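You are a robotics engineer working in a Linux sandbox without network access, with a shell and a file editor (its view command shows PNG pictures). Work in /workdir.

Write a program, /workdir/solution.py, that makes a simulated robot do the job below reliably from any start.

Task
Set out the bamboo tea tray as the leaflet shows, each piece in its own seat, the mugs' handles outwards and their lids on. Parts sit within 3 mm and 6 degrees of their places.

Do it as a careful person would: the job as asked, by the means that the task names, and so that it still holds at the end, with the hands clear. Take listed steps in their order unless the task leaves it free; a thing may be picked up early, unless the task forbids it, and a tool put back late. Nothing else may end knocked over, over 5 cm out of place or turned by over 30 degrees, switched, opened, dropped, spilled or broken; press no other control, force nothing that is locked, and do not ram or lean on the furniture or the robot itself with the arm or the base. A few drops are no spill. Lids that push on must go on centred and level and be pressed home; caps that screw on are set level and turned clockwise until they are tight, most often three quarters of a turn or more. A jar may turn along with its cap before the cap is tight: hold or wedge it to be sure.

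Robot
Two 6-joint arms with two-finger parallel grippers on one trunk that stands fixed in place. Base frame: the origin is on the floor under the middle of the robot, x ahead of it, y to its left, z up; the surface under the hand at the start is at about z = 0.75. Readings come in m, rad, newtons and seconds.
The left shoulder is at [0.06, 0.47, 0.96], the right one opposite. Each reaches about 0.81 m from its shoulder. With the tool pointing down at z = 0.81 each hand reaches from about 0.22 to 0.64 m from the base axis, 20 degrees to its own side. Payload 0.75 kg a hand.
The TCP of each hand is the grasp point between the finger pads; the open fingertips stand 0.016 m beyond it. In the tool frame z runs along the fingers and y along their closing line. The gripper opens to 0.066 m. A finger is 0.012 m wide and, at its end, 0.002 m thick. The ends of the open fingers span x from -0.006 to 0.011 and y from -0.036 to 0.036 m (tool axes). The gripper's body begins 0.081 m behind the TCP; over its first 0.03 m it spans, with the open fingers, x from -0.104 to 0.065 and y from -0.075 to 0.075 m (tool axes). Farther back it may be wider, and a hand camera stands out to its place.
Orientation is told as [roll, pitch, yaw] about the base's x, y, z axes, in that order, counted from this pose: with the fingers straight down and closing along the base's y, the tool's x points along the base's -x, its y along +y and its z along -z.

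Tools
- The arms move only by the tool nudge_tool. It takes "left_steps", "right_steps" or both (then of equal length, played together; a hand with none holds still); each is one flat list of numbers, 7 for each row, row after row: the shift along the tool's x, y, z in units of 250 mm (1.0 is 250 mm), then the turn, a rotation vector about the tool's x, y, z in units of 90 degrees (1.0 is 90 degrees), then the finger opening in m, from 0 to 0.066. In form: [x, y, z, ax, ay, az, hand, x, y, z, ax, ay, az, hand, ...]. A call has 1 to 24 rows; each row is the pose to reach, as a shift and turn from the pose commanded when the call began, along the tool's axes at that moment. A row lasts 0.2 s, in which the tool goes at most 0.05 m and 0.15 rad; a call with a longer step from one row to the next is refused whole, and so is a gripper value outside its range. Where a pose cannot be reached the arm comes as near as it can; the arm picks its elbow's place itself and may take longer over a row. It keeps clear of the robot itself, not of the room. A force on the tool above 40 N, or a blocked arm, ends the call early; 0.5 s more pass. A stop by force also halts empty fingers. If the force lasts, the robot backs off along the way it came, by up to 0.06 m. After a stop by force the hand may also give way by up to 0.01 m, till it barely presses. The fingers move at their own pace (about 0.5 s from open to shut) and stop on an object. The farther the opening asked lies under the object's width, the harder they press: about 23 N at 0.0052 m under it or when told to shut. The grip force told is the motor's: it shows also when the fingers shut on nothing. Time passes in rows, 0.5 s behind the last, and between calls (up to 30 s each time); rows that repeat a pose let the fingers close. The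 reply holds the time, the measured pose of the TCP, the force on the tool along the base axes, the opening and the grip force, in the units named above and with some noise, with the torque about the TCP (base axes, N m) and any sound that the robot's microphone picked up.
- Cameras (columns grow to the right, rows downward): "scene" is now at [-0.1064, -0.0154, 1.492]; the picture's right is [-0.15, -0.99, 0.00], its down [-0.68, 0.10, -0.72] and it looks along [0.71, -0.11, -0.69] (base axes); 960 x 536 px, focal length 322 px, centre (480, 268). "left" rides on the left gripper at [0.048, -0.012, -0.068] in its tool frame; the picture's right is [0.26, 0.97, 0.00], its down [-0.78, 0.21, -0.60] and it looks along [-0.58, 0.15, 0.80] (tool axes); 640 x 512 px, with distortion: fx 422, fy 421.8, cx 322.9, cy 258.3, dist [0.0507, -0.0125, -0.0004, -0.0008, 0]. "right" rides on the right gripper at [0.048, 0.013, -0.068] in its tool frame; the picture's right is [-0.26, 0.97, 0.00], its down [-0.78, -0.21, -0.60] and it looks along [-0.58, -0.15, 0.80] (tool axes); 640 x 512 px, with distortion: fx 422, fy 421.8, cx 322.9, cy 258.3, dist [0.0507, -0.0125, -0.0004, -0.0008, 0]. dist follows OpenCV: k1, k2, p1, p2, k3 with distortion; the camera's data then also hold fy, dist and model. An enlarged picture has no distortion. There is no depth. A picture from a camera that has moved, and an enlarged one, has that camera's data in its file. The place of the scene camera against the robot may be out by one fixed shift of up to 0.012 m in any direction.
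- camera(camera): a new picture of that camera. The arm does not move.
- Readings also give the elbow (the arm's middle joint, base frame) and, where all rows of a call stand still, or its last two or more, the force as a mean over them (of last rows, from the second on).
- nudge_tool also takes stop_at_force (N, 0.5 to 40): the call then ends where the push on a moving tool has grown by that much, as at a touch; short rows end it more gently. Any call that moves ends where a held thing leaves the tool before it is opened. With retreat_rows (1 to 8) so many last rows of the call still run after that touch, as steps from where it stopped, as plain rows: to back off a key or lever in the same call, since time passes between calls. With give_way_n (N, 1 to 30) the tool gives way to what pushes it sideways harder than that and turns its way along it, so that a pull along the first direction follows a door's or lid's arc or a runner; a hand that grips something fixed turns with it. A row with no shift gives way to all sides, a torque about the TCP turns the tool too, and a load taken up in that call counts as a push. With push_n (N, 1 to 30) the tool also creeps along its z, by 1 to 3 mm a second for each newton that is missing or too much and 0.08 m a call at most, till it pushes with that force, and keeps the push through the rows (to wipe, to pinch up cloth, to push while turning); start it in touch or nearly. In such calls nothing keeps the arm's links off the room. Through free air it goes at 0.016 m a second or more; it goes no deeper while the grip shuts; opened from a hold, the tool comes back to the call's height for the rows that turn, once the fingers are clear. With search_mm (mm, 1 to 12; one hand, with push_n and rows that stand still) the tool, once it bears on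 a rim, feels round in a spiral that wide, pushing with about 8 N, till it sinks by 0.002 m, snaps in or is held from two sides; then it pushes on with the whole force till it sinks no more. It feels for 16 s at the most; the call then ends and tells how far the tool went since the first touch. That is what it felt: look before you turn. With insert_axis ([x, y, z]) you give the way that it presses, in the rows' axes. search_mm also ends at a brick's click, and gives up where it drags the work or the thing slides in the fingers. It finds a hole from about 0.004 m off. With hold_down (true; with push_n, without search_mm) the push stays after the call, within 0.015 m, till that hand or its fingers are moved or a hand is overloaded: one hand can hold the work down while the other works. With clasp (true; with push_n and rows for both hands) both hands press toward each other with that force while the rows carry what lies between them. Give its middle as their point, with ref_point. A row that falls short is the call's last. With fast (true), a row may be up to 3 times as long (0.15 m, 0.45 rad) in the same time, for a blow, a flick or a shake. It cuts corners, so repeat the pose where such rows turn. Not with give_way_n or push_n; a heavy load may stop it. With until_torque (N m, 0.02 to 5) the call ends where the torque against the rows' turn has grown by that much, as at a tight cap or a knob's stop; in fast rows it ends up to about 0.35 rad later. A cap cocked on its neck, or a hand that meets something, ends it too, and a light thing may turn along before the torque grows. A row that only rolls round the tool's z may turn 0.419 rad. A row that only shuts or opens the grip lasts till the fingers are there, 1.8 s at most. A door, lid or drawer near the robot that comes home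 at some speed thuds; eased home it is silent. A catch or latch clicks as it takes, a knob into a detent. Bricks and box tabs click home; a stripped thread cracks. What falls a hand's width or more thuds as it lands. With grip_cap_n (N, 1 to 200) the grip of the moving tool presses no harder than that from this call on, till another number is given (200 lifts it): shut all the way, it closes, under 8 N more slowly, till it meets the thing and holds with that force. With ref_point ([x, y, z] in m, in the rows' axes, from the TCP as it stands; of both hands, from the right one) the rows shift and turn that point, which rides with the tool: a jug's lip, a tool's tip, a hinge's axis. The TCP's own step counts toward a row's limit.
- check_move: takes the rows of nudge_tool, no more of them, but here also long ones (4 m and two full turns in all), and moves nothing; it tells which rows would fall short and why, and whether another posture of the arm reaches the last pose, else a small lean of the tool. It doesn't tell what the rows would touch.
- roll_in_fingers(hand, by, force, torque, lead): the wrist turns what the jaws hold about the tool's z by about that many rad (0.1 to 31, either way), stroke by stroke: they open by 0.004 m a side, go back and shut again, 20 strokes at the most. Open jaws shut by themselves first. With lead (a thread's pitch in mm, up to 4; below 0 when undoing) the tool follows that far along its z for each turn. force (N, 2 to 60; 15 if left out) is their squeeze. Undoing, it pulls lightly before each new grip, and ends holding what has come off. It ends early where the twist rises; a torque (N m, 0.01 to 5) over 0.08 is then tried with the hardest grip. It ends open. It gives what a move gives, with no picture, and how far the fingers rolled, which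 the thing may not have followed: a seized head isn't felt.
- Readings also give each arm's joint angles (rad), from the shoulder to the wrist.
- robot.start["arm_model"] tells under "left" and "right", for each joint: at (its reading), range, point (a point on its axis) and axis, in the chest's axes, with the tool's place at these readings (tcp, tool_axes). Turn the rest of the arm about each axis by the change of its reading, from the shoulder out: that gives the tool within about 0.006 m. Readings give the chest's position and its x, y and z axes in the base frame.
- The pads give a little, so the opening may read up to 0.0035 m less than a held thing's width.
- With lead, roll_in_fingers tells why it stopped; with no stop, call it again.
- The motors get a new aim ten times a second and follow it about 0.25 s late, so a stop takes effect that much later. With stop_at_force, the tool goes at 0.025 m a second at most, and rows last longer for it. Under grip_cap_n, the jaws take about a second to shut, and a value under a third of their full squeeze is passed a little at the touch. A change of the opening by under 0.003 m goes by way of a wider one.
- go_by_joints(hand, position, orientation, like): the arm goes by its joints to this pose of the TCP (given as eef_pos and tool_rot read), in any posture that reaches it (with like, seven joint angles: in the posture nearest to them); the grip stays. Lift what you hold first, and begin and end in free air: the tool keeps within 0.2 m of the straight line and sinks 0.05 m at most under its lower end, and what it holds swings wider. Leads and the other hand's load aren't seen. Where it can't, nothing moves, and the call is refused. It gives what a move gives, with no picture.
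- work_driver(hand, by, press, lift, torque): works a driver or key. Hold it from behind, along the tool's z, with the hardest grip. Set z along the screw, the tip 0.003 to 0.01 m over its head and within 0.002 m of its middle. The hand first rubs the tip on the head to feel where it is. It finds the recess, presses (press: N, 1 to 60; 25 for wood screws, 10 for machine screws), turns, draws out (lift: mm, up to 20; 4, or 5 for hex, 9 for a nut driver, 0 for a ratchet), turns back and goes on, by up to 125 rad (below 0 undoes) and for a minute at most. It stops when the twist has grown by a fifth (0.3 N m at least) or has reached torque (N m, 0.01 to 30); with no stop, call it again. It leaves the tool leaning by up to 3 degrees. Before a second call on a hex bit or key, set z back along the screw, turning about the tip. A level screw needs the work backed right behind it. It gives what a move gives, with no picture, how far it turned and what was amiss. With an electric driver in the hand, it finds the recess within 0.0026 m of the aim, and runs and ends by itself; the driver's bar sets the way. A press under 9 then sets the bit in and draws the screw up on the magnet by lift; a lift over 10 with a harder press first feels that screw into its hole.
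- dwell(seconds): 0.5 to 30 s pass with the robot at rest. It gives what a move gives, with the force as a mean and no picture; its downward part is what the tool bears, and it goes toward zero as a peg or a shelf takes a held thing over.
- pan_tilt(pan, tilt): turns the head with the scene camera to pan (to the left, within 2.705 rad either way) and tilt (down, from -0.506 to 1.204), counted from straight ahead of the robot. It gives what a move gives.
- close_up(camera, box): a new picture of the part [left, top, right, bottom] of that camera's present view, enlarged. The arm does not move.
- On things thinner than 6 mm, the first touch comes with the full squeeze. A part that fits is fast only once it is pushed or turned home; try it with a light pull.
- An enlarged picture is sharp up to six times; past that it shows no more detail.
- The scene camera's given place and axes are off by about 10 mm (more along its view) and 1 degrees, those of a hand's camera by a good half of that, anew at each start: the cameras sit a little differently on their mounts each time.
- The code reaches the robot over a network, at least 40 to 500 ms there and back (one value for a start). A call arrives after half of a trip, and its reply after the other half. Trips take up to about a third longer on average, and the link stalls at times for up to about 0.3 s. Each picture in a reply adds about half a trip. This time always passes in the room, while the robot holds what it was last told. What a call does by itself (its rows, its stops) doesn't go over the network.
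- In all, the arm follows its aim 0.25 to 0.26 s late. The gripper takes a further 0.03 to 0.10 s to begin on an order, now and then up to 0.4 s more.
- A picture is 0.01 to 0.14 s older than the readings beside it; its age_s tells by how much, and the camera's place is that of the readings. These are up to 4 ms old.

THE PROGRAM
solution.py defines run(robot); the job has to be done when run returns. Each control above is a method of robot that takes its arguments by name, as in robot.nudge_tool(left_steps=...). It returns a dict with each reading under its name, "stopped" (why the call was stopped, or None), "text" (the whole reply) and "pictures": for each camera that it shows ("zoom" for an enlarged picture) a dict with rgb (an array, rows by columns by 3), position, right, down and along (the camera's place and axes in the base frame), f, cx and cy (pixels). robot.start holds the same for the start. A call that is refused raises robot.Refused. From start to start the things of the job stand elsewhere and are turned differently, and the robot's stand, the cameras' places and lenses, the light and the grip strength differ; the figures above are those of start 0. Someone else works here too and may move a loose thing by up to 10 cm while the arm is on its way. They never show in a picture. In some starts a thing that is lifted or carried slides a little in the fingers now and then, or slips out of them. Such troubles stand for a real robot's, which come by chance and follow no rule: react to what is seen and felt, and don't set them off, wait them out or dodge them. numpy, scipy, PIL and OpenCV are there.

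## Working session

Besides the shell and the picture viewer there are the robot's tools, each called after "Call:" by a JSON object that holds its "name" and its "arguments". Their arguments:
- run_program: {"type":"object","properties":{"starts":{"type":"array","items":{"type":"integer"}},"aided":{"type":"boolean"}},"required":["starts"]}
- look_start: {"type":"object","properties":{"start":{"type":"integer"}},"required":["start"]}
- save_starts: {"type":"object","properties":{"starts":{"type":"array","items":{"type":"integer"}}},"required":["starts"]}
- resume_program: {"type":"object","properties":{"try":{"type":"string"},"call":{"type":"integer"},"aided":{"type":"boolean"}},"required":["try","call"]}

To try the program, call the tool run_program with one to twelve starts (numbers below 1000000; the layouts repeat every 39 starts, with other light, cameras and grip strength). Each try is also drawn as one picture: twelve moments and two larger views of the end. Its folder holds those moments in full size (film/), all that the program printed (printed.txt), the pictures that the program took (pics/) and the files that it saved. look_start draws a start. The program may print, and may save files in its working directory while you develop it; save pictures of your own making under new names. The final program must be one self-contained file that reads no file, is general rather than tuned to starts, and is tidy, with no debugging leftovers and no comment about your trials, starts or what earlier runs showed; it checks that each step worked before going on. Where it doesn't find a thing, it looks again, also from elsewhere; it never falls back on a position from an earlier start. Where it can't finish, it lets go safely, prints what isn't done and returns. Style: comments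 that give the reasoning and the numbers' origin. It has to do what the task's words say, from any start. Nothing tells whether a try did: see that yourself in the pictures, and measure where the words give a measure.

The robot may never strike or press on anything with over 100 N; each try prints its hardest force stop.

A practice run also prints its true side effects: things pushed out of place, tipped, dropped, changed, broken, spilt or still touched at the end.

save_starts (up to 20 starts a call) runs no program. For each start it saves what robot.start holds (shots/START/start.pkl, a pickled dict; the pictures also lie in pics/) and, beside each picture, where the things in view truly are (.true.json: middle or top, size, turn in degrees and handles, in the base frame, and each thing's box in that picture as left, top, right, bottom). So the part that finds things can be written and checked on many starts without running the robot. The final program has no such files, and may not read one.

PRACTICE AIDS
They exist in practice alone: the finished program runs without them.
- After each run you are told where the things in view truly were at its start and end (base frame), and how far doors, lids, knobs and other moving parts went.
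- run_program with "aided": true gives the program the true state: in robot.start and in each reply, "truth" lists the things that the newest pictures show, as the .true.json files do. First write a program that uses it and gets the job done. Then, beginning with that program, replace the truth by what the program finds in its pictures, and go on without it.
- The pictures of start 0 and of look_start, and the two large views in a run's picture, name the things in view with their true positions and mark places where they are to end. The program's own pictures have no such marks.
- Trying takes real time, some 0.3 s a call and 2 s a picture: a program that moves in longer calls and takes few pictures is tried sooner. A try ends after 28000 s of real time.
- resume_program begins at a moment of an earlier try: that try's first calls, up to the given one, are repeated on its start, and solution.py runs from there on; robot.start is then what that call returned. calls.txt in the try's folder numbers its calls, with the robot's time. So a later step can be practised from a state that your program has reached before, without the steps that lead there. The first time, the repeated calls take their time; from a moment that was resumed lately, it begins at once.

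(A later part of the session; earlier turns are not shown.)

```bash
cd /workdir && cat src/k_route.py src/h_scene.py
```

```text
# --------------------------------------------------------------------------
# Routes.  A piece goes to its seat in one grip where one arm reaches both ends
# with it; else it is set down on the way, or passed from hand to hand.
# --------------------------------------------------------------------------

def other_side(side):
    return SIDES[1 - SIDES.index(side)]


def turned_about(pose, point, vector):
    rot = turn(vector)
    return pose_of(rot, point - rot @ point) @ pose


class Seat:
    """A piece's place, given in the frame of what carries it.

    depth: how far above its place a piece first meets the seat's rim.
    slack: how far it may be off sideways and still go in.
    drops: heights over its place at which it may be let go, once the seat guides it.
    """

    def __init__(self, name, base, place, depth, slack, drops=(0,)):
        self.kind, self.base, self.place = KINDS[name], base, np.array(place) * MM
        self.depth, self.slack, self.drops = depth * MM, slack * MM, np.array(drops) * MM
        self.rot = turn(np.sign(place[1]) * np.pi / 2 * Z) if name == "mug" else np.eye(3)
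        self.piece = None

    def carrier(self):
        return self.base.piece if isinstance(self.base, Seat) else self.base

    def pose(self):
        base = self.carrier().pose
        if isinstance(self.base, Seat):
            base = self.base.kind.aligned(base, self.base.pose())
        return base @ pose_of(self.rot, self.place)

    def error(self, piece):
        """How far a piece is from this place: the way to its middle, and the angle."""
        pose = self.pose()
        return piece.middle - apply(pose, piece.mesh.middle), self.kind.apart(piece.pose, pose)


class Leg:
    """One carry: the arm, its grip, the piece's pose as planned and as gripped, and where to."""

    def __init__(self, cost, side, grips, origin, gripped):
        self.cost, self.side, self.origin, self.gripped = cost, side, origin, gripped
        self.grip, self.width, self.opening = grips.poses[0], grips.widths[0], grips.openings[0]
        self.target, self.drop, self.seated, self.taker = None, 0.0, False, None


class Route:
    RELAY, HANDOVER = 2.5, 3.0  # as much as a cramped and far-stretched grip costs

    def __init__(self, scene, piece, seat, rng):
        self.scene, self.piece, self.seat, self.rng = scene, piece, seat, rng
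        self.kind, self.grips = piece.kind, grips_of(piece.kind)
        self.terrain = Terrain(scene, [piece])
        self.likes = self.kind.likes()
        self.drops = np.repeat(seat.drops, len(self.likes))
        self.goals = shifted(np.tile(seat.pose() @ self.likes, (len(seat.drops), 1, 1)),
                             self.drops[:, None] * Z)
        self.spots, self.spot_costs = np.zeros((0, 4, 4)), np.zeros(0)

    def rate(self, side, grips, poses, rise):
        """The cost of each grip (columns) on the piece at each pose (rows)."""
        tools = poses[:, None] @ grips.poses
        cost = effort(side, tools, rise)
        for opening in np.unique(grips.openings):
            chosen = np.isfinite(cost) & (grips.openings == opening)
            cost[chosen] += self.terrain.crowding(side, tools[chosen], opening)
        return cost

    def starts(self, stage):
        """The piece's poses to grip it in, with costs: closing fingers can also turn it a little."""
        pose, middle = self.piece.pose, self.piece.middle
        poses = [(pose, 0.0)]
        if self.kind.rests[0] @ pose[2, :3] < 0.7 and self.kind.name.endswith(("stick", "divider")):
            poses.append((pose @ turned_about(np.eye(4), self.kind.mesh.middle, np.pi * X), 0.0))
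        if stage and not self.scene.is_held_fast(self.piece):
            turns = [(7, X), (7, Y)] + [(12, Z), (24, Z)] * (self.kind.spins > 0 or pose[2, 2] < 0.7)
            poses += [(turned_about(pose, middle, sign * angle * DEG * axis), 1 + angle / 15)
                      for angle, axis in turns for sign in (1, -1)]
        return (np.vstack([pose @ self.likes for pose, _ in poses]),
                np.repeat([cost for _, cost in poses], len(self.likes)))

    def free_spots(self, count, rests):
        """Random poses in which the piece would lie level, with room around it."""
        terrain, found = self.terrain, []
        for rest in rests:
            rot, tries = upright_turn(rest), 2500
            skin = self.kind.skin @ rot.T
            foot = skin[skin[:, 2] < skin[:, 2].min() + 1.5 * MM]
            poses = np.tile(np.eye(4), (tries, 1, 1))
            poses[:, :3, :3] = about(2, self.rng.uniform(0, 2 * np.pi, tries))
            poses[:, :2, 3] = self.rng.normal([0.36, 0], [0.1, 0.14], (tries, 2))
            poses = poses[self.scene.open_ground.ravel()[terrain.cells(poses[:, :3, 3])]]
            under = terrain.cells(spread_over(poses, foot))
            floor = terrain.levels[under, 0]
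            poses[:, 2, 3] = floor.max(axis=1) - skin[:, 2].min()
            room = terrain.headroom(poses, skin)
            good = ((np.ptp(floor, axis=1) < 1 * MM) & (floor[:, 0] < TABLE_Z + 17 * MM)
                    & (room[:, 3] > -1 * MM) & self.scene.open_ground.ravel()[under].all(axis=1))
            cost = 0.3 * (room[:, 4] < -1 * MM) + 1.5 * (rest[2] < 0.9)
            found += list(zip(poses[good] @ pose_of(rot), cost[good]))[:count]
        return (np.array([pose for pose, _ in found]).reshape(-1, 4, 4),
                np.array([cost for _, cost in found]))

    def to_seat(self, side, grips):
        return (self.rate(side, grips, self.goals, self.seat.depth + 15 * MM)
                + self.drops[:, None] / (25 * MM))

    def lay_relays(self, useful, rests, legs):
        """Picks spots on the way, each with the cost of going on from it in up to so many legs."""
        spots, own = self.free_spots(120 if self.kind.spins else 25, rests)
        self.spots = (spots[:, None] @ self.likes).reshape(-1, 4, 4)
        grips = {side: self.grips.only(useful[side]) for side in SIDES}
        there = {side: self.rate(side, grips[side], self.spots, 40 * MM).reshape(
            len(spots), len(self.likes), len(useful[side])).min(axis=1) for side in SIDES}
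        onward = {side: self.to_seat(side, grips[side]).min(axis=0) for side in SIDES}
        for _ in range(legs):
            costs = self.RELAY + own + np.hstack([there[side] + grips[side].costs + onward[side]
                                                  for side in SIDES]).min(axis=1, initial=np.inf)
            onward = {side: np.minimum(onward[side], (there[side] + costs[:, None]).min(
                axis=0, initial=np.inf)) for side in SIDES}
        kept = np.argsort(costs)[:min(np.isfinite(costs).sum(), 60)]
        self.spots = (spots[kept, None] @ self.likes).reshape(-1, 4, 4)
        self.spot_costs = np.repeat(costs[kept], len(self.likes))

    def onward(self, side, grips):
        """The cost of each way on (rows: goals, then spots) with each grip (columns)."""
        return np.vstack([self.to_seat(side, grips),
                          self.rate(side, grips, self.spots, 40 * MM) + self.spot_costs[:, None]])

    def aim(self, leg, grip):
        """Sets a leg's target for a grip, and returns what is left of the route's cost."""
        costs = self.onward(leg.side, Grips([grip], [leg.width], [0]))[:, 0]
        row = np.argmin(costs)
        if np.isfinite(costs[row]):
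            leg.seated = row < len(self.goals)
            leg.drop = self.drops[row] if leg.seated else 0.0
            leg.target = shifted(np.vstack([self.goals, self.spots])[row], -leg.drop * Z)
        return costs[row]

    def offers(self, side):
        """Tool poses in which a hand holds a piece out to the other, with their costs."""
        toward = 1 if side == "right" else -1
        rots = [turn(toward * bearing * DEG * Z) @ turn(-lean * DEG * Y) @ FINGERS_DOWN
                @ turn(roll * DEG * Z) for bearing in (60, 90) for lean in (20, 40, 60)
                for roll in range(0, 360, 30)]
        # Well over the counter, so that a piece that slips is not lost.
        x = max(0.38, self.scene.home[0] - 0.15)
        tools = np.array([pose_of(rot, np.array([x, 0, z]) - rot @ PAD)
                          for z in (0.88, 0.93) for rot in rots])
        costs = effort(side, tools) + 6 * (tools[:, 2, 3] - 0.88)
        costs[self.terrain.headroom(tools, hand_points(side, 0.03))[:, 4] < 20 * MM] = np.inf
        return tools[np.isfinite(costs)], costs[np.isfinite(costs)]

    def handover(self, side, giving, taking, limit):
        """The cheapest passing of the piece under a limit: its cost, both grips, and the poses."""
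        grips, taker, best = self.grips, other_side(side), None
        offers, offer_costs = self.offers(side)
        takes = np.argsort(taking)[:min(np.isfinite(taking).sum(), 80)]
        spun = (self.likes[:, None] @ grips.poses[takes]).reshape(-1, 4, 4)
        takes = np.tile(takes, len(self.likes))
        for give in np.argsort(giving)[:60]:
            if giving[give] + taking.min() + self.HANDOVER + 0.5 > limit:
                break
            relative = inv(grips.poses[give]) @ spun
            near = np.flatnonzero((relative[:, 2, 2] < np.cos(65 * DEG)) & (np.linalg.norm(
                spread_over(relative, PAD[None])[:, 0] - PAD, axis=1) > 14 * MM))
            pieces = offers @ inv(grips.poses[give])
            lowest = self.terrain.headroom(pieces, self.kind.skin)[:, 4]
            costs = (effort(taker, offers[:, None] @ relative[near]) + taking[takes[near]]
                     + np.where(lowest > 15 * MM, offer_costs, np.inf)[:, None]
                     + giving[give] + self.HANDOVER)
            solids = hand_solids(side, grips.openings[give])
            for column in np.argsort(costs.min(axis=0))[:25]:
                take, points = takes[near[column]], hand_points(taker, grips.openings[takes[near[column]]])
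                if costs[:, column].min() >= limit:
                    break
                gap = distances(solids, apply(relative[near[column]], points)).min()
                if gap > 3 * MM:
                    tools = offers @ relative[near[column]]
                    total = costs[:, column] + 0.5 * (gap < 6 * MM) + np.where(
                        self.terrain.headroom(tools, points)[:, 4] > 20 * MM, 0, np.inf)
                    row = np.argmin(total)
                    if total[row] < limit:
                        limit = total[row]
                        best = limit, give, take, pieces[row], tools[row] @ inv(grips.poses[take])
        return best

    def first_leg(self):
        """The first leg of the cheapest route, or None.  Longer routes are tried only at need."""
        grips, best = self.grips, None
        seat = {side: self.to_seat(side, grips).min(axis=0) + grips.costs for side in SIDES}
        for stage in range(3):
            starts, turning = self.starts(stage)
            picks = {side: self.rate(side, grips, starts, 40 * MM) + turning[:, None] + grips.costs
                     for side in SIDES}
            pick = {side: picks[side].min(axis=0) for side in SIDES}
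            if stage:
                most = 30 if stage == 1 else 200
                useful = {side: np.unique(np.concatenate(
                    [np.argsort(cost)[:min(np.isfinite(cost).sum(), most)]
                     for cost in (pick[side], seat[side])]
                    + [self.rng.permutation(len(grips.costs))[:100 * (stage - 1)]])) for side in SIDES}
                self.lay_relays(useful, self.kind.rests[:1 if stage == 1 else 3], stage)
            onward = {side: seat[side] - grips.costs for side in SIDES}
            best = None
            for side in SIDES:
                if stage:
                    onward[side][useful[side]] = self.onward(side, grips.only(useful[side])).min(axis=0)
                total = pick[side] + onward[side]
                grip = np.argmin(total)
                if total[grip] < (best.cost if best else np.inf):
                    best = Leg(total[grip], side, grips.only([grip]), self.piece.pose,
                               starts[np.argmin(picks[side][:, grip])])
                    self.aim(best, best.grip)
            # Thin pieces do not stand by themselves; others are passed only as a last resort.
            for side in SIDES if stage > (not self.kind.name.endswith(("stick", "divider"))) else ():
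                taker = other_side(side)
                passed = self.handover(side, pick[side], onward[taker] + grips.costs,
                                       best.cost if best else 30)
                if passed:
                    cost, give, take, offered, taken = passed
                    best = Leg(cost, side, grips.only([give]), self.piece.pose,
                               starts[np.argmin(picks[side][:, give])])
                    best.target, best.taker = offered, Leg(0, taker, grips.only([take]), offered, taken)
                    self.aim(best.taker, best.taker.grip)
            if best and best.cost < (3.5, 12, np.inf)[stage]:
                break
        return best


# --------------------------------------------------------------------------
# The scene: all things, kept up to date from the pictures.
# --------------------------------------------------------------------------

PIECES = (["red carton", "yellow carton", "green carton", "mug", "mug", "organiser"]
          + ["infuser"] * 2 + ["lid"] * 2 + ["spoon"] * 2 + ["milk"] * 2
          + ["sugar stick"] * 2 + ["coffee stick"] * 2 + ["divider"] * 2)  # the plainest to see first
# The counter's working area, in m about where the tray first lies.
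COUNTER_LOW, COUNTER_HIGH = np.array([-0.24, -0.66]), np.array([0.27, 0.64])
BASE_PLATE = (0.2, 0.84)  # the front and the top of the plate that carries the arms
CONFIRMED = 0.5  # support of a true fit is 0.6 to 1; that of a chance fit stays under 0.45


class Scene:
    def __init__(self):
        self.belief = Belief()
        self.camera = Frame(self.belief)
        self.boards = [Thing(self.belief, KINDS[name]) for name in ("tray", "left mat", "right mat")]
        self.tray, self.right_mat = self.boards[0], self.boards[2]
        self.pieces = [Thing(self.belief, KINDS[name]) for name in PIECES]
        self.arms = []
        self.home = None  # where the tray was first seen
        self.clutter = self.open_ground = None  # by the terrain's cells; see chart

    def things(self):
        return [thing for thing in self.boards + self.pieces if thing.known]

    def bodies(self, but=None):
        return ([thing for thing in self.things() if thing is not but]
                + [body for arm in self.arms for body in arm.veils()])

    def on_counter(self, points):
        if self.home is None:
            return np.all(np.abs(points[..., :2] - [0.55, 0]) < [0.45, 0.8], axis=-1)
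        local = points[..., :2] - self.home[:2]
        return np.all((local > COUNTER_LOW) & (local < COUNTER_HIGH), axis=-1)

    def ground(self, points):
        """The height of the counter or board under each point; pockets count as filled."""
        height = np.full(len(points), TABLE_Z)
        for board in self.boards:
            if board.known:
                local = apply(inv(board.pose), points)
                for _, middle, half in board.kind.solids:
                    over = np.all(np.abs(local - middle)[:, :2] < half[:2], axis=1)
                    height[over] = np.maximum(height[over], TABLE_Z + middle[2] + half[2])
        return height

    def gap(self, kind, pose):
        """How far a thing could sink before it met the counter or a board."""
        points = apply(pose, kind.skin)
        return (points[:, 2] - (TABLE_Z if kind.is_board else self.ground(points))).min()

    def has_room(self, kind, pose):
        """Whether a thing could be there: on the counter, and not inside another of its class."""
        points = apply(pose, kind.skin)
        if kind.is_board:
            side = {"tray": 0, "left mat": 1, "right mat": -1}[kind.name]
            return side == 0 or side * (pose[1, 3] - self.home[1]) > 0.2
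        gaps = [distances(other.kind.solids, apply(inv(other.pose), points))
                for other in self.pieces if other.known]
        return self.on_counter(pose[:3, 3]) and all(gap.min() > -6 * MM and np.mean(gap < 2 * MM) < 0.25
                                                    for gap in gaps)

    def take(self, view, thing, fit):
        # Model and lens errors: about 0.15 mm, twice that along the line of sight.
        sight = unit(apply(inv(fit.pose), view.pose[:3, 3]) - thing.mesh.middle)
        floor = thing.slack(0.12 * MM / thing.mesh.radius, 0.12 * MM)
        floor[3:, 3:] += np.outer(sight, sight) * (0.004 * thing.mesh.radius + 0.3 * MM) ** 2
        self.belief.absorb(view.camera, thing, fit, floor)
        thing.misses = 0

    def follow(self, view, thing):
        """Checks a thing against a picture and refines the estimate; None if it is out of sight."""
        others = self.bodies(but=thing)
        doubt = self.belief.doubt(view.camera, thing)
        fit = Fit(view, thing.mesh, thing.pose, doubt + thing.nudge(0.4), others)
        if fit.count < Fit.FEWEST:
            return None
        if fit.support < 0.7:  # it may have been pushed, or have slid in the fingers
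            second = Fit(view, thing.mesh, thing.pose, doubt + thing.nudge(4.0), others)
            if second.support > fit.support + 0.12:
                fit = second
        thing.fit = fit
        if fit.support < CONFIRMED:
            thing.misses += fit.count > 0.3 * fit.total and fit.support < 0.4
            return False
        blur = doubt + thing.nudge(0.2)
        surprise = fit.offset @ fit.info @ np.linalg.solve(np.eye(6) + blur @ fit.info, fit.offset)
        if surprise > 20:
            thing.loosen(thing.nudge(3.0))
        self.take(view, thing, fit)
        return True

    def follow_fingers(self, view, arm):
        """The empty fingers in a hand's picture tell how its camera sits."""
        fingers = arm.fingers()
        doubt = self.belief.doubt(view.camera, arm.linkage) + spreads(0.003, 0.3 * MM)
        fit = Fit(view, fingers.mesh, fingers.pose, doubt, self.things())
        if fit.support > 0.4:
            self.belief.absorb(view.camera, arm.linkage, fit, spreads(0.004, 0.3 * MM))
        return fit

    def observe(self, view):
        """Follows all that a picture shows, from the largest down, which steadies the camera."""
        def size(thing):
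            pixels = view.pixels(apply(thing.pose, thing.kind.skin))
            depth = view.local(thing.middle)[2]
            share = view.inside(pixels).mean()
            return share * thing.mesh.radius / max(depth, 0.05) if depth > 0 else 0.0

        sizes = {thing: size(thing) for thing in self.things()}
        return {thing: self.follow(view, thing) for thing in sorted(sizes, key=lambda t: -sizes[t])
                if sizes[thing] * view.focal > 7}

    def enter(self, view, thing, fit, parent=None):
        """Takes a newly found thing into the estimate."""
        flat = thing.kind.is_board
        if flat:
            yaw = np.arctan2(fit.pose[1, 0], fit.pose[0, 0])
            pose = pose_of(turn(yaw * Z), np.append(fit.pose[:2, 3], TABLE_Z))
            thing.put(pose, spreads([5e-4, 5e-4, 0.1], [0.03, 0.03, 0.1 * MM]))
        else:
            thing.put(fit.pose, thing.slack(10 * DEG, 4 * MM), parent)
        fit.pull = np.zeros(6)
        self.take(view, thing, fit)

    def holders(self, kind):
        """The places on the right mat that keep sticks and dividers upright."""
        places = RACK_HOLES if "stick" in kind.name else DIVIDER_SLOTS if kind.name == "divider" else []
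        return [self.right_mat.pose @ pose_of(pos=np.array([x, y, MAT_TOP]) * MM)
                for x, y in places if self.right_mat.known]

    def is_held_fast(self, piece):
        return piece.parent is not None or any(np.linalg.norm(place[:3, 3] - piece.pose[:3, 3]) < 5 * MM
                                               for place in self.holders(piece.kind))

    def chart(self, view):
        """Charts from a wide picture how high other things may stand, and where the counter is bare.

        Nothing can stand higher on a spot than the picture shows something foreign above it.
        """
        known = widened(silhouette(view, self.bodies()), 3) > 0
        around = (widened(silhouette(view, [self.tray]), 45) > 0) & ~known
        light, hue = brightness_and_hue(log_colour(cv2.GaussianBlur(view.soft, (0, 0), 0.7)))
        light, hue = light - np.median(light[around]), hue - np.median(hue[around], axis=0)
        rough = np.hypot(*(cv2.Sobel(light, cv2.CV_32F, k, 1 - k) / 8 for k in (0, 1)))
        foreign = ((np.abs(light + 0.1) > 0.5) | (np.linalg.norm(hue, axis=2) > 0.13)
                   | (rough > 0.045)) & ~known
        foreign = cv2.morphologyEx(foreign.astype(np.uint8), cv2.MORPH_CLOSE, np.ones((7, 7)))
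        # Bare counter runs on to the tray; a patch of its colour inside an outline does not.
        labels = cv2.connectedComponents(1 - foreign, connectivity=4)[1]
        foreign = labels != np.bincount(labels[around & (foreign == 0)]).argmax()
        shown = np.where(known, 0, np.where(foreign, 1, -1)).astype(np.float32)
        step = 3
        grid = np.moveaxis(np.indices(np.array(Terrain.SHAPE) // step), 0, -1) * step + 1
        grid = Terrain.CORNER + Terrain.CELL * grid
        rises = np.arange(0, 0.3, 6 * MM)
        columns = np.array([cv2.remap(shown, view.pixels(np.dstack(
            [grid, np.full(grid.shape[:2], TABLE_Z + rise)])).astype(np.float32), None, cv2.INTER_NEAREST)
            for rise in rises])
        standing = np.cumsum(columns < 0, axis=0) < 2
        heights = TABLE_Z + np.max(rises[:, None, None] * (standing & (columns > 0)), axis=0)
        heights[grid[..., 0] < self.home[0] + COUNTER_LOW[0] + 0.03] = TABLE_Z
        heights[grid[..., 0] < BASE_PLATE[0]] = BASE_PLATE[1]
        bare = cv2.erode(((columns[0] <= 0) & self.on_counter(grid)).astype(np.uint8), np.ones((5, 5)))
        self.clutter, self.open_ground = (np.kron(cells, np.ones((step, step), cells.dtype))
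                                          for cells in (heights.astype(np.float32), bare > 0))
        for thing in self.things():  # where a known thing stands, nothing else does
            corners = (apply(thing.pose, thing.mesh.points)[:, :2] - Terrain.CORNER) / Terrain.CELL
            outline = cv2.convexHull(np.round(corners[:, ::-1]).astype(np.int32))
            cv2.fillConvexPoly(self.clutter, outline, TABLE_Z)
            cv2.polylines(self.clutter, [outline], True, TABLE_Z, 13)

    def search(self, views, wanted):
        """Looks for things that are not known, taking plain cases first so that they hide less."""
        searches = [Search(view, self) for view in views]
        doubtful = {thing.kind: [] for thing in wanted}

        def accept(kind, fit, least):
            missing = [thing for thing in wanted if thing.kind is kind and not thing.known]
            if missing and fit.merit > least and self.has_room(kind, fit.pose):
                missing[0].fit = fit
                self.enter(fit.view, missing[0], fit)
                for search in searches:
                    search.cover(missing[:1])
            return all(thing.known for thing in missing)

        for stage in (0, 0, 1, 2):
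            for kind in doubtful:
                count = sum(thing.kind is kind and not thing.known for thing in wanted)
                for fit in self.candidates(searches, kind, count, stage):
                    doubtful[kind].append(fit)
                    if accept(kind, fit, kind.usual - 0.1):
                        break
            for kind, fits in doubtful.items() if stage else ():
                for fit in sorted(fits, key=Fit.evidence, reverse=True):
                    accept(kind, fit, kind.usual - 0.2 if stage == 1 else 0.52)

    def candidates(self, searches, kind, count, stage):
        """Fits of a kind of thing, from the most promising spots on."""
        if not count:
            return
        for pose in self.holders(kind) if stage == 0 else ():
            yield max((search.tried(kind, pose, spreads(2 * DEG, 1 * MM)) for search in searches),
                      key=lambda fit: fit.merit)
        spots = [(promise, pixel, search) for search in searches
                 for promise, pixel in search.spots(kind, count + 3)]
        tried = []
        for _, pixel, search in sorted(spots, key=lambda spot: -spot[0]):
            place = search.view.on_level(pixel, TABLE_Z + kind.mesh.middle[2])
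            if (len(tried) < count + 3 and search.free[int(pixel[1]), int(pixel[0])]
                    and all(np.linalg.norm(place - other) > kind.girth / 3 for other in tried)):
                tried.append(place)
                yield from filter(None, [search.best(kind, pixel, stage)])
```

```bash
cd /workdir && cat src/l_job.py exp/hooks.py exp/mode.py exp/t_chart.py
```

```text
# --------------------------------------------------------------------------
# The job.
# --------------------------------------------------------------------------

def leaflet(tray):
    """The seats, step by step.  Within a step those come first that others would bar."""
    organiser = Seat("organiser", tray, (*ORGANISER_POCKET, 6), 10, 0.6)
    sticks = [Seat("coffee stick" if x > 70 else "sugar stick", tray, (x, y, 17), 23, 0.8, (0, 8))
              for x, y in STICK_HOLES]
    dividers = [Seat("divider", organiser, (0, y, 4), 36, 0.3, (0, 8, 16)) for y in DIVIDER_GROOVES]
    milk = [Seat("milk", tray, (x, y, 4), 12, 0.9) for x, y in MILK_POCKETS]
    cartons = [Seat(colour + " carton", organiser, (0, y, 4), 48, 0.7, (0, 8, 15, 22))
               for colour, y in (("red", 50), ("yellow", 0), ("green", -50))]
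    spoons = [Seat("spoon", tray, (-50, y, 11), 8, 0.9) for y in SPOON_GROOVES]
    mugs = [Seat("mug", tray, (x, y, 4), 12, 0.9) for x, y in MUG_POCKETS[::-1]]
    infusers = [Seat("infuser", mug, (0, 0, 33), 52, 1.5) for mug in mugs]
    lids = [Seat("lid", infuser, (0, 0, 59), 5, 0.6) for infuser in infusers]
    return [[organiser] + sticks, dividers + milk, cartons, spoons + mugs, infusers, lids]


# Out of the scene camera's sight of the counter, and clear of the wall beside it.
PARKED = {side: pose_of(FINGERS_DOWN, [0.24, 1.04 * SHOULDER[side][1], 1.13]) for side in SIDES}
# Focal lengths in pixels of enlarged scene pictures; the last is the sharpest there is.
WHOLE, TILE, FINE = 700, 1200, 1900


class Eyes:
    """Takes pictures and keeps the scene up to date."""

    def __init__(self, robot, scene):
        self.robot, self.scene, self.wide = robot, scene, None

    def open(self):
        """Points the head at the counter, where it then stays, and finds the tray and the mats."""
        scene = self.scene
        for pan, tilt in ((0, 0.85), (0.25, 0.75), (-0.25, 0.75)):
            self.robot.pan_tilt(pan=pan, tilt=tilt)
            picture = self.robot.camera(camera="scene")["pictures"]["scene"]
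            scene.camera.put(told_pose(picture), spreads(1.2 * DEG, [8 * MM, 8 * MM, 12 * MM]))
            self.wide, scene.home = View(picture, scene.camera), None
            for _, pixel in list(Search(self.wide, scene).spots(scene.tray.kind, 2)):
                scene.home = self.wide.on_level(pixel, TABLE_Z + TRAY_TOP * MM)
                scene.search([self.zoom(scene.home, TILE)], [scene.tray])
                if scene.tray.known:
                    scene.home = scene.tray.pose[:3, 3].copy()
                    return
        raise Trouble("the tray was not found")

    def zoom(self, point, focal):
        half = self.wide.size / 2 * self.wide.focal / focal
        middle = np.clip(self.wide.pixels(point) + 0.5, half, self.wide.size - half)
        box = [round(float(edge)) for edge in (*middle - half, *middle + half)]
        return View(self.robot.close_up(camera="scene", box=box)["pictures"]["zoom"], self.scene.camera)

    def survey(self):
        """Checks all things against three pictures of the counter and looks for the missing."""
        scene = self.scene
        views = [self.zoom(scene.home + [-0.02, y, 0.03], TILE) for y in (0, 0.38, -0.38)]
        for things in (scene.boards, scene.pieces):
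            for view in views:
                scene.observe(view)
            for thing in things:
                thing.known &= thing.misses == 0 or thing is scene.tray
            missing = [thing for thing in things if not thing.known]
            if missing:
                scene.search(views, missing)
        self.wide = View(self.robot.camera(camera="scene")["pictures"]["scene"], scene.camera)
        scene.chart(self.wide)

    def glance(self):
        """A quick check of the whole counter; anything amiss calls for a survey."""
        self.scene.observe(self.zoom(self.scene.home + [-0.02, 0, 0.03], WHOLE))
        if any(thing.misses for thing in self.scene.things()):
            self.survey()

    def check(self, arm, piece, closely=True):
        """Looks at a piece from the hand and from the head; tells whether it is as thought."""
        views = [arm.view()]
        verdicts = [self.scene.observe(views[0]).get(piece)]
        if closely or not verdicts[0]:
            views.append(self.zoom(piece.pose[:3, 3] + 10 * MM * Z, FINE))
            verdicts.append(self.scene.observe(views[1]).get(piece))
        return any(verdicts)


class Job:
    HOVER = 22 * MM  # over a piece or a rim, before a look has refined the estimate

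    def __init__(self, robot):
        self.robot, self.scene = robot, Scene()
        self.scene.arms = [Arm(robot, self.scene.belief, side) for side in SIDES]
        self.arms = dict(zip(SIDES, self.scene.arms))
        self.eyes = Eyes(robot, self.scene)
        self.steps = leaflet(self.scene.tray)
        self.seats = [seat for step in self.steps for seat in step]
        self.rng = np.random.default_rng(0)

    # ---- getting about

    @staticmethod
    def raised(side, pose, height):
        """A pose lifted to a height, and drawn in where the arm would not reach it there."""
        pose = shifted(pose, max(height - pose[2, 3], 0) * Z)
        wrist = pose[:3, 3] - WRIST_TO_TCP * pose[:3, 2] - SHOULDER[side]
        over = np.linalg.norm(wrist[:2]) - np.sqrt((ARM_SPAN - 3 * MM) ** 2 - wrist[2] ** 2)
        return shifted(pose, -max(over, 0) * unit(wrist * [1, 1, 0]))

    def travel(self, arm, pose):
        """Goes up, across and down, as low as is safe, so that what slips does not fall far."""
        terrain = Terrain(self.scene, [arm.held])
        points = hand_points(arm.side, round(max(arm.opening, arm.width), 2))
        if arm.held:
            points = np.vstack([points, apply(inv(arm.pose) @ arm.held.pose, arm.held.kind.skin)])
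        tried = []
        for height in np.arange(0.8, 1.08, 0.02):
            ends = np.array([self.raised(arm.side, end, height) for end in (arm.pose, pose)])
            start, end = joints_for(arm.side, ends)[0]
            tools = np.array([chain(arm.side, joints)[0] for joints in
                              np.linspace(start, end, int(np.abs(end - start).max() / 0.04) + 2)])
            tried.append((terrain.headroom(tools, points)[:, 4].min(), ends))
            if tried[-1][0] > 15 * MM:
                break
        ends = max(tried, key=lambda entry: entry[0])[1]
        arm.move([arm.linkage.readings_for(stop)[0] for stop in (*ends, pose)], Arm.TRAVEL)
        if arm.held:
            arm.held.loosen(arm.held.nudge(0.4))

    def park(self, arm):
        if np.linalg.norm(arm.miss(PARKED[arm.side])) > 0.06:
            self.travel(arm, PARKED[arm.side])
            self.resync(arm)

    def resync(self, arm):
        """Rows count from an aim that is never told; a move by joints makes it known again."""
        joints = joints_for(arm.side, PARKED[arm.side])[0]
        for lift in (0, 0.03, -0.03):
            try:
                return arm.jump(joints - [0, lift, 0, 0, 0, 0])
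            except self.robot.Refused:
                continue

    def vantage(self, arm, point):
        """Takes the open hand to where its camera has a point before it, and returns the view."""
        count = 600
        rots = (about(2, self.rng.uniform(-np.pi, np.pi, count)) @ about(1, self.rng.uniform(0, 0.7, count))
                @ FINGERS_DOWN @ about(2, self.rng.uniform(-np.pi, np.pi, count)))
        tools = np.tile(np.eye(4), (count, 1, 1))
        tools[:, :3, :3] = rots
        # The camera sees best what lies beyond and between the fingertips.
        tools[:, :3, 3] = point - rots @ apply(arm.mount, np.array([0, -0.03, 0.24]))
        cost = effort(arm.side, tools) + self.rng.uniform(0, 0.7, count)
        for index in np.argsort(cost)[:min(np.isfinite(cost).sum(), 40)]:
            room = Terrain(self.scene).headroom(tools[index, None], hand_points(arm.side, WIDE_OPEN))
            if room[0, 4] > 30 * MM:
                self.park(self.arms[other_side(arm.side)])
                arm.opening = WIDE_OPEN
                self.travel(arm, tools[index])
                return arm.view()
        return None

    def calibrate(self, arm):
        """Learns how a hand and its camera truly lie, from the fingers and the tray in its view."""
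        toward = np.sign(SHOULDER[arm.side][1])
        for x, y in ((-0.03, 0.06), (-0.05, 0.0), (0.02, 0.1), (0.0, 0.3), (-0.1, 0.33)):
            view = self.vantage(arm, self.scene.home + [x, toward * y, 0.02])
            if view:
                self.scene.follow_fingers(view, arm)
                self.scene.observe(view)
                missing = [piece for piece in self.scene.pieces if not piece.known]
                if missing and y > 0.2:
                    self.scene.search([view], missing)

    # ---- handling a piece

    @staticmethod
    def way_out(piece, pose, tool, width):
        """The direction in which open fingers leave a piece: out of a hollow, else upward."""
        if width < 7 * MM and piece.name in ("mug", "organiser"):
            return pose[:3, 2]
        return unit(Z - tool[2, 1] * tool[:3, 1])

    def above(self, piece, pose, tool, width):
        """Two tool poses on the way to a grip: clear of the piece's top, and just short of it."""
        near = shifted(tool, 16 * MM * self.way_out(piece, pose, tool, width))
        top = apply(pose, piece.kind.skin)[:, 2].max()
        return shifted(near, max(top + self.HOVER - apply(near, PAD)[2], 8 * MM) * Z), near

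    def gripped_now(self, piece, leg):
        """The pose in which a leg's grip will hold a piece, by the latest estimate."""
        now = piece.kind.aligned(piece.pose, leg.origin)
        if np.linalg.norm(now[:3, 3] - leg.origin[:3, 3]) > 8 * MM or turn_angle(now, leg.origin) > 0.2:
            raise Trouble(f"the {piece.name} lies otherwise than thought")
        return now @ inv(leg.origin) @ leg.gripped

    def close_on(self, arm, piece, leg):
        """Shuts the fingers and checks by their width that they hold the piece."""
        pose = self.gripped_now(piece, leg)
        arm.set_fingers(0)
        if not max(leg.width - 6 * MM, 0.2 * MM) < arm.width < leg.width + 3 * MM:
            piece.misses += 1
            raise Trouble(f"the {arm.side} hand missed the {piece.name}")
        arm.held, arm.held_width, arm.linkage.load = piece, arm.width, piece.kind.mass
        piece.put(pose, piece.slack(3 * DEG, 1.5 * MM), arm.linkage)

    def let_go(self, arm, opening):
        arm.held, arm.linkage.load = None, 0.0
        arm.set_fingers(opening)

    def pick(self, arm, piece, leg):
        arm.opening = leg.opening
        self.travel(arm, self.above(piece, leg.gripped, leg.gripped @ leg.grip, leg.width)[0])
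        if not self.eyes.check(arm, piece, closely=False):
            raise Trouble(f"the {piece.name} is not where it was")
        pose = self.gripped_now(piece, leg)
        hover, near = self.above(piece, pose, pose @ leg.grip, leg.width)
        arm.glide([hover, near], Arm.APPROACH)
        self.scene.observe(arm.view())
        tool = self.gripped_now(piece, leg) @ leg.grip
        arm.glide([shifted(tool, 0.7 * (near[:3, 3] - tool[:3, 3])), tool], 1.5 * Arm.CREEP, free=False)
        arm.settle(tool, 1.2 * MM)
        fast = self.scene.is_held_fast(piece)
        self.close_on(arm, piece, leg)
        arm.glide([shifted(arm.pose, (36 if fast else 20) * MM * Z)], 2 * Arm.CREEP, free=False)

    def grip_of(self, arm, leg):
        """The tool's pose in the held piece's frame, by the latest estimate."""
        return inv(arm.held.kind.aligned(arm.held.pose, arm.pose @ inv(leg.grip))) @ arm.pose

    def check_held(self, arm):
        if not self.eyes.check(arm, arm.held):
            raise Trouble(f"the {arm.held.name} is not in the {arm.side} hand as thought")

    def pass_over(self, giver, taker, piece, leg):
        take = leg.taker
        self.travel(giver, leg.target @ leg.grip)
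        self.check_held(giver)
        giver.glide([leg.target @ self.grip_of(giver, leg)], Arm.APPROACH)
        taker.opening = take.opening
        for back in (0.1, 0.035, 0.015, 0):
            tool = self.gripped_now(piece, take) @ take.grip @ pose_of(pos=-back * Z)
            if back == 0.1:
                self.travel(taker, tool)
                continue
            taker.glide([tool], Arm.APPROACH if back else Arm.CREEP * 2)
            giver.view()
            if back:
                self.eyes.check(taker, piece, closely=back > 0.02)
        taker.settle(tool, 1 * MM)
        self.close_on(taker, piece, take)
        self.let_go(giver, leg.opening + 4 * MM)
        giver.glide([giver.pose @ pose_of(pos=-0.06 * Z)], Arm.APPROACH)
        self.park(giver)

    def put_down(self, arm, piece, leg, route):
        """Lowers a piece into its seat or onto a spot, and draws the open hand clear."""
        seat = route.seat
        depth, slack = (seat.depth, seat.slack) if leg.seated else (0.0, 3 * MM)

        def target():
            return seat.kind.aligned(seat.pose(), leg.target) if leg.seated else leg.target

        def tool_at(height):
            return shifted(target(), height * Z) @ self.grip_of(arm, leg)

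        self.travel(arm, tool_at(depth + self.HOVER))
        self.check_held(arm)
        entered = max(depth - 7 * MM, leg.drop)
        for attempt in range(8):
            arm.glide([tool_at(depth + 10 * MM), tool_at(depth + 3.5 * MM)], 1.5 * Arm.CREEP)
            if leg.seated:
                self.check_held(arm)
                foot = apply(inv(arm.pose), piece.pose[:3, 3])
                arm.settle(tool_at(depth + 2.5 * MM), slack, foot)
            arm.glide([tool_at(entered)], Arm.CREEP, free=False)
            if not leg.seated:
                break
            piece.loosen(piece.nudge(0.7))
            seat.carrier().loosen(seat.carrier().nudge(0.3))
            self.check_held(arm)
            if piece.pose[2, 3] - target()[2, 3] < (entered + depth) / 2:
                break
        else:
            raise Trouble(f"the {piece.name} does not go into its seat")
        if entered > leg.drop:
            arm.glide([tool_at(leg.drop)], 1.5 * Arm.CREEP, free=False)
        pose = shifted(piece.pose, (target()[2, 3] - piece.pose[2, 3]) * Z)
        self.let_go(arm, leg.opening)
        piece.put(pose, piece.slack(2 * DEG, 1.2 * MM), seat.carrier() if leg.seated else None)
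        arm.glide(self.above(piece, pose, arm.pose, leg.width)[::-1], Arm.APPROACH, free=False)
        self.eyes.check(arm, piece)

    def carry(self, route, leg):
        arm, other, piece = self.arms[leg.side], self.arms[other_side(leg.side)], route.piece
        self.park(other)
        self.pick(arm, piece, leg)
        if leg.taker:
            self.pass_over(arm, other, piece, leg)
            arm, leg = other, leg.taker
        self.put_down(arm, piece, leg, route)

    def recover(self):
        """After trouble: lets go low over what is below, backs off and looks at everything."""
        for arm in self.scene.arms:
            piece = arm.held
            if piece and arm.width > 0.2 * MM:
                terrain = Terrain(self.scene, [piece])
                fall = min(terrain.headroom(piece.pose[None], piece.kind.skin)[0, 0],
                           terrain.headroom(arm.pose[None], hand_points(arm.side, 0.02))[0, 1])
                with contextlib.suppress(Trouble):
                    arm.glide([shifted(arm.pose, -max(fall, 0) * Z)], 2 * Arm.CREEP, free=False)
            if piece:
                piece.put(piece.pose, piece.nudge(3))
            with contextlib.suppress(Trouble):
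                if np.linalg.norm(arm.miss(PARKED[arm.side])) > 0.06:
                    self.let_go(arm, max(arm.opening, arm.width + 2 * FINGER_GAP))
                    arm.glide([self.raised(arm.side, arm.pose, arm.pose[2, 3] + 0.05)], Arm.APPROACH, False)
                    self.park(arm)
        self.eyes.survey()

    # ---- the whole

    def review(self):
        """Notes which seats are filled.  The limits leave a margin for the estimate's error."""
        for seat in self.seats:
            seat.piece = None
            if seat.carrier() is not None:
                for piece in self.scene.pieces:
                    if piece.known and piece.kind is seat.kind:
                        way, angle = seat.error(piece)
                        if np.linalg.norm(way * [1, 1, 0.7]) < 2.6 * MM and angle < 5 * DEG:
                            seat.piece = piece

    def next_route(self, seats):
        """The cheapest route of a loose piece to the first of some seats that has one."""
        seated = [seat.piece for seat in self.seats]
        for seat in seats:
            routes = [Route(self.scene, piece, seat, self.rng) for piece in self.scene.pieces
                      if piece.known and piece.kind is seat.kind and piece not in seated]
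            legs = [(route, leg) for route in routes for leg in [route.first_leg()] if leg]
            if legs:
                return min(legs, key=lambda pair: pair[1].cost)
        return None

    def begin(self):
        for arm in self.scene.arms:
            self.resync(arm)
        self.eyes.open()
        self.eyes.survey()
        for arm in self.scene.arms:
            self.calibrate(arm)

    def work(self):
        tries = collections.Counter()
        while True:
            self.review()
            wanted = [[seat for seat in step if not seat.piece and seat.carrier() and tries[seat] < 5]
                      for step in self.steps]
            seats = next(filter(None, wanted), None)
            if not seats:
                return
            found = self.next_route(seats)
            tries.update([found[0].seat] if found else seats)
            try:
                if not found:
                    raise Trouble("no route")
                self.carry(*found)
            except Trouble:
                self.recover()


def run(robot):
    job = Job(robot)
    job.begin()
    job.work()
    for arm in job.scene.arms:
        job.park(arm)
    for seat in job.seats:
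        if not seat.piece:
            print(f"Not done: a {seat.kind.name} is not in its seat.")


# ===== development hooks (not part of the final program) =====
import pickle as _pk, time as _t, traceback as _tb, json as _js, glob as _gl
cv2.setNumThreads(1)
np.set_printoptions(precision=1, suppress=True, linewidth=200)
_S = dict(log=None, t=0.0, truth=None, job=None, pic=0, calls=0)
_TN = {'bamboo':'tray','infuser mug':'mug','tea infuser':'infuser','lid':'lid','spoon':'spoon','organiser':'organiser','divider':'divider','milk':'milk','breakfast':'red carton','masala':'yellow carton','mint':'green carton','sugar':'sugar stick','coffee':'coffee stick'}
def L(*a):
    if _S['log']: print('%6.1f c%d' % (_S['t'], _S['calls']), *a, file=_S['log'], flush=True)
class _Robot:
    def __init__(s, r): s.r = r; s.start = r.start; s.Refused = r.Refused
    def __getattr__(s, n):
        f = getattr(s.r, n)
        def g(**k):
            _S['calls'] += 1
            try: rep = f(**k)
            except s.Refused as e: L('REFUSED', n, str(e)[:200]); raise
            _S['t'] = rep.get('time', _S['t']); _S['truth'] = rep.get('truth', _S['truth']); _S['rep'] = rep
            if rep.get('stopped'): L('STOPPED', rep['stopped'])
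            if n == 'nudge_tool':
                extra = [l for l in rep['text'].split('\n') if not l.startswith(('left', 'right', 'time', 'chest', 'head'))]
                if extra: L('TEXT', ' | '.join(extra)[:300])
            return rep
        return g
def _wrap(cls, name, before=None, after=None):
    f = getattr(cls, name)
    def g(self, *a, **k):
        if before: before(self, *a, **k)
        t0 = _t.process_time()
        try: r = f(self, *a, **k)
        except Trouble as e:
            if not getattr(e, 'seen', 0): L('TROUBLE in', name, e); e.seen = 1
            raise
        _S['dt'] = _t.process_time() - t0
        if after: after(self, r, *a, **k)
        return r
    setattr(cls, name, g)
def _short(t): return ''.join(w[:3] for w in t.name.split())
def _state(sc): return dict(things=[(t.name, t.known, t.pose.copy()) for t in sc.boards + sc.pieces], home=sc.home)
def _after_observe(sc, res, view):
    _S['pic'] += 1
    if not hasattr(view, 'tag'): return
    L('  see', view.tag, ' '.join('%s:%.2f%s' % (_short(t), t.fit.support, '' if x else '!') for t, x in res.items() if x is not None))
    with open('looks.pkl', 'ab') as f:
        _pk.dump(dict(_state(sc), tag=view.tag, cam=view.pose.copy(), arms=[(a.side, a.pose.copy(), a.width, a.linkage.places.copy()) for a in sc.arms]), f)
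def _tag(self, v, *a, **k): v.tag = '%d_%s' % (_S['calls'], getattr(self, 'side', 'zoom'))
def _tilt(T): return np.degrees(np.arccos(np.clip(-T[2, 2], -1, 1)))
def _legtext(l):
    return '%s cost %.1f w%.0f pad%s lean %.0f>%.0f %s' % (l.side, l.cost, l.width * 1e3, apply(l.grip, PAD) * 1e3, _tilt(l.gripped @ l.grip), _tilt(l.target @ l.grip),
        ('HAND ' + _legtext(l.taker)) if l.taker else 'seat drop %.0f' % (l.drop * 1e3) if l.seated else 'relay %s' % (l.target[:3, 3] * 1e3))
def _after_check(self, r, arm, piece, *a, **k):
    o = ''
    c = _S.get('carry')
    if c and c[0].piece is piece:
        leg = c[1].taker if c[1].taker and c[1].taker.side == arm.side else c[1]
        if arm.held: o += ' inhand %s' % (six_of(inv(leg.grip) @ _S['job'].grip_of(arm, leg)) * [57.3, 57.3, 57.3, 1e3, 1e3, 1e3])
        if leg.seated and (arm.held or piece.parent is not None):
            P = c[0].seat.pose(); o += ' toseat %s' % (six_of(inv(P) @ piece.kind.aligned(piece.pose, P)) * [57.3, 57.3, 57.3, 1e3, 1e3, 1e3])
    L(' check', piece.name, r, o, _truth(piece))
def _truth(piece):
    if not _S['truth']: return ''
    c = [t for t in _S['truth'] if any(k in t['name'] and v == piece.name for k, v in _TN.items())]
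    if not c: return ''
    t = min(c, key=lambda t: np.linalg.norm(np.array(t['centre']) - piece.middle))
    return 'est-true %s tilt %.0f/%s' % ((piece.middle - t['centre']) * 1e3, np.degrees(np.arccos(piece.pose[2, 2])), t['tilt'])
def _after_move(arm, r, path, pace, free=True):
    T = arm.linkage.at(path[-1])[0]
    L('   move %s pace %.1f miss %s dq %s F %s w %.1f' % (arm.side[0], pace * 1e3, arm.miss(T) * 1e3, (path[-1] - arm.joints) * 1e3, np.array(_S['rep'][arm.side + '_wrist_force']), arm.width * 1e3))
def _after_survey(self, r):
    sc = self.scene
    L('SURVEY missing', [t.name for t in sc.boards + sc.pieces if not t.known], 'cpu %.0f' % _S['dt'])
    if not _S.get('surveyed'): _pk.dump(dict(_state(sc), clutter=sc.clutter[::3, ::3], ground=sc.open_ground[::3, ::3], cam=sc.camera.pose), open('survey.pkl', 'wb'))
    _S['surveyed'] = 1
def _before_carry(self, route, leg):
    _S['carry'] = route, leg
    L('CARRY', route.piece.name, route.piece.middle * 1e3, 'seat', route.seat.place * 1e3, _legtext(leg))
_wrap(Scene, 'observe', after=_after_observe)
_wrap(Scene, 'follow_fingers', after=lambda s, f, v, a: L('  fingers %.2f' % f.support, f.offset * 1e3))
_wrap(Scene, 'enter', after=lambda s, r, v, t, f, *a: L('  found', t.name, '%.2f' % f.merit, t.middle * 1e3, _truth(t)))
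_wrap(Arm, 'view', after=_tag); _wrap(Eyes, 'zoom', after=_tag)
_wrap(Arm, 'move', after=_after_move)
_wrap(Arm, 'set_fingers', after=lambda a, r, o: L('   fingers %s asked %.1f read %.1f' % (a.side[0], o * 1e3, a.width * 1e3)))
_wrap(Eyes, 'check', after=_after_check); _wrap(Eyes, 'survey', after=_after_survey)
_wrap(Job, 'carry', before=_before_carry)
_wrap(Job, 'next_route', after=lambda s, r, seats: L('plan cpu %.1f' % _S['dt'], 'NO ROUTE %s' % [x.kind.name for x in seats] if not r else ''))
_wrap(Job, 'recover', before=lambda s: L('RECOVER'))
_wrap(Job, '__init__', after=lambda s, *a: _S.update(job=s))
for _n in ('pick', 'pass_over', 'put_down'): _wrap(Job, _n, before=lambda s, *a, n=_n: L(' ' + n))
_run = run
def run(robot):
    _S['log'] = open('log.txt', 'w')
    try:
        exec(open('/workdir/exp/mode.py').read(), globals())
        mode(_Robot(robot))
    except Exception:
        L(_tb.format_exc()); print(_tb.format_exc()[-700:])
    L('END cpu %.0f' % _t.process_time())
def mode(robot):
    job = Job(robot); job.begin()
    _pk.dump(dict(_state(job.scene)), open('calibrated.pkl','wb'))
    for a in job.scene.arms: L(a.side,'offsets',a.linkage.errors[0]/DEG,'give',a.linkage.errors[1]*1e3,'mount',six_of(inv(a.mount)@a.camera.local)*1e3)
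exec(open('/workdir/exp/dev.py').read(),globals()); src('a_geom','c_mesh','c_things','d_view','e_kin','f_belief','g_search','h_scene','i_arm','j_grips','k_route','l_job')
cv2.setNumThreads(1); ims=[]
for run in sys.argv[1:]:
    d='/workdir/runs/'+run+'/pics/'
    sc=Scene(); p=load(d+'005_scene'); sc.camera.put(told_pose(p),spreads(1.2*DEG,[8*MM,8*MM,12*MM]))
    v=View(p,sc.camera); sp=next(Search(v,sc).spots(sc.tray.kind,1)); sc.home=v.on_level(sp[1],0.766)
    views=[View(load(d+'%03d_zoom'%k),sc.camera) for k in (6,7,8)]
    sc.search(views[:1],sc.boards[:1]); sc.home=sc.tray.pose[:3,3].copy(); sc.search(views,sc.boards[1:])
    for w in views: sc.observe(w)
    sc.search(views,sc.pieces); t=time.time(); sc.chart(v); T=Terrain(sc); print(time.time()-t)
    h=cv2.applyColorMap(np.clip((T.heights-0.75)/0.2*255,0,255).astype(np.uint8),cv2.COLORMAP_JET); h[sc.open_ground&(T.heights<0.751)]=(90,90,90)
    ims.append(h[::-1,::-1][:450].copy())
    rng=np.random.default_rng(0); steps=leaflet(sc.tray)
    for seat in steps[0][:2]+steps[3]:
        for pc in sc.pieces:
            if pc.known and pc.kind is seat.kind:
                t=time.time(); l=Route(sc,pc,seat,rng).first_leg(); print(pc.name,seat.place,l and (l.side,round(l.cost,1),l.seated,bool(l.taker)),'%.1fs'%(time.time()-t))
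sheet('/workdir/tmp/a.png',ims,1900)
```

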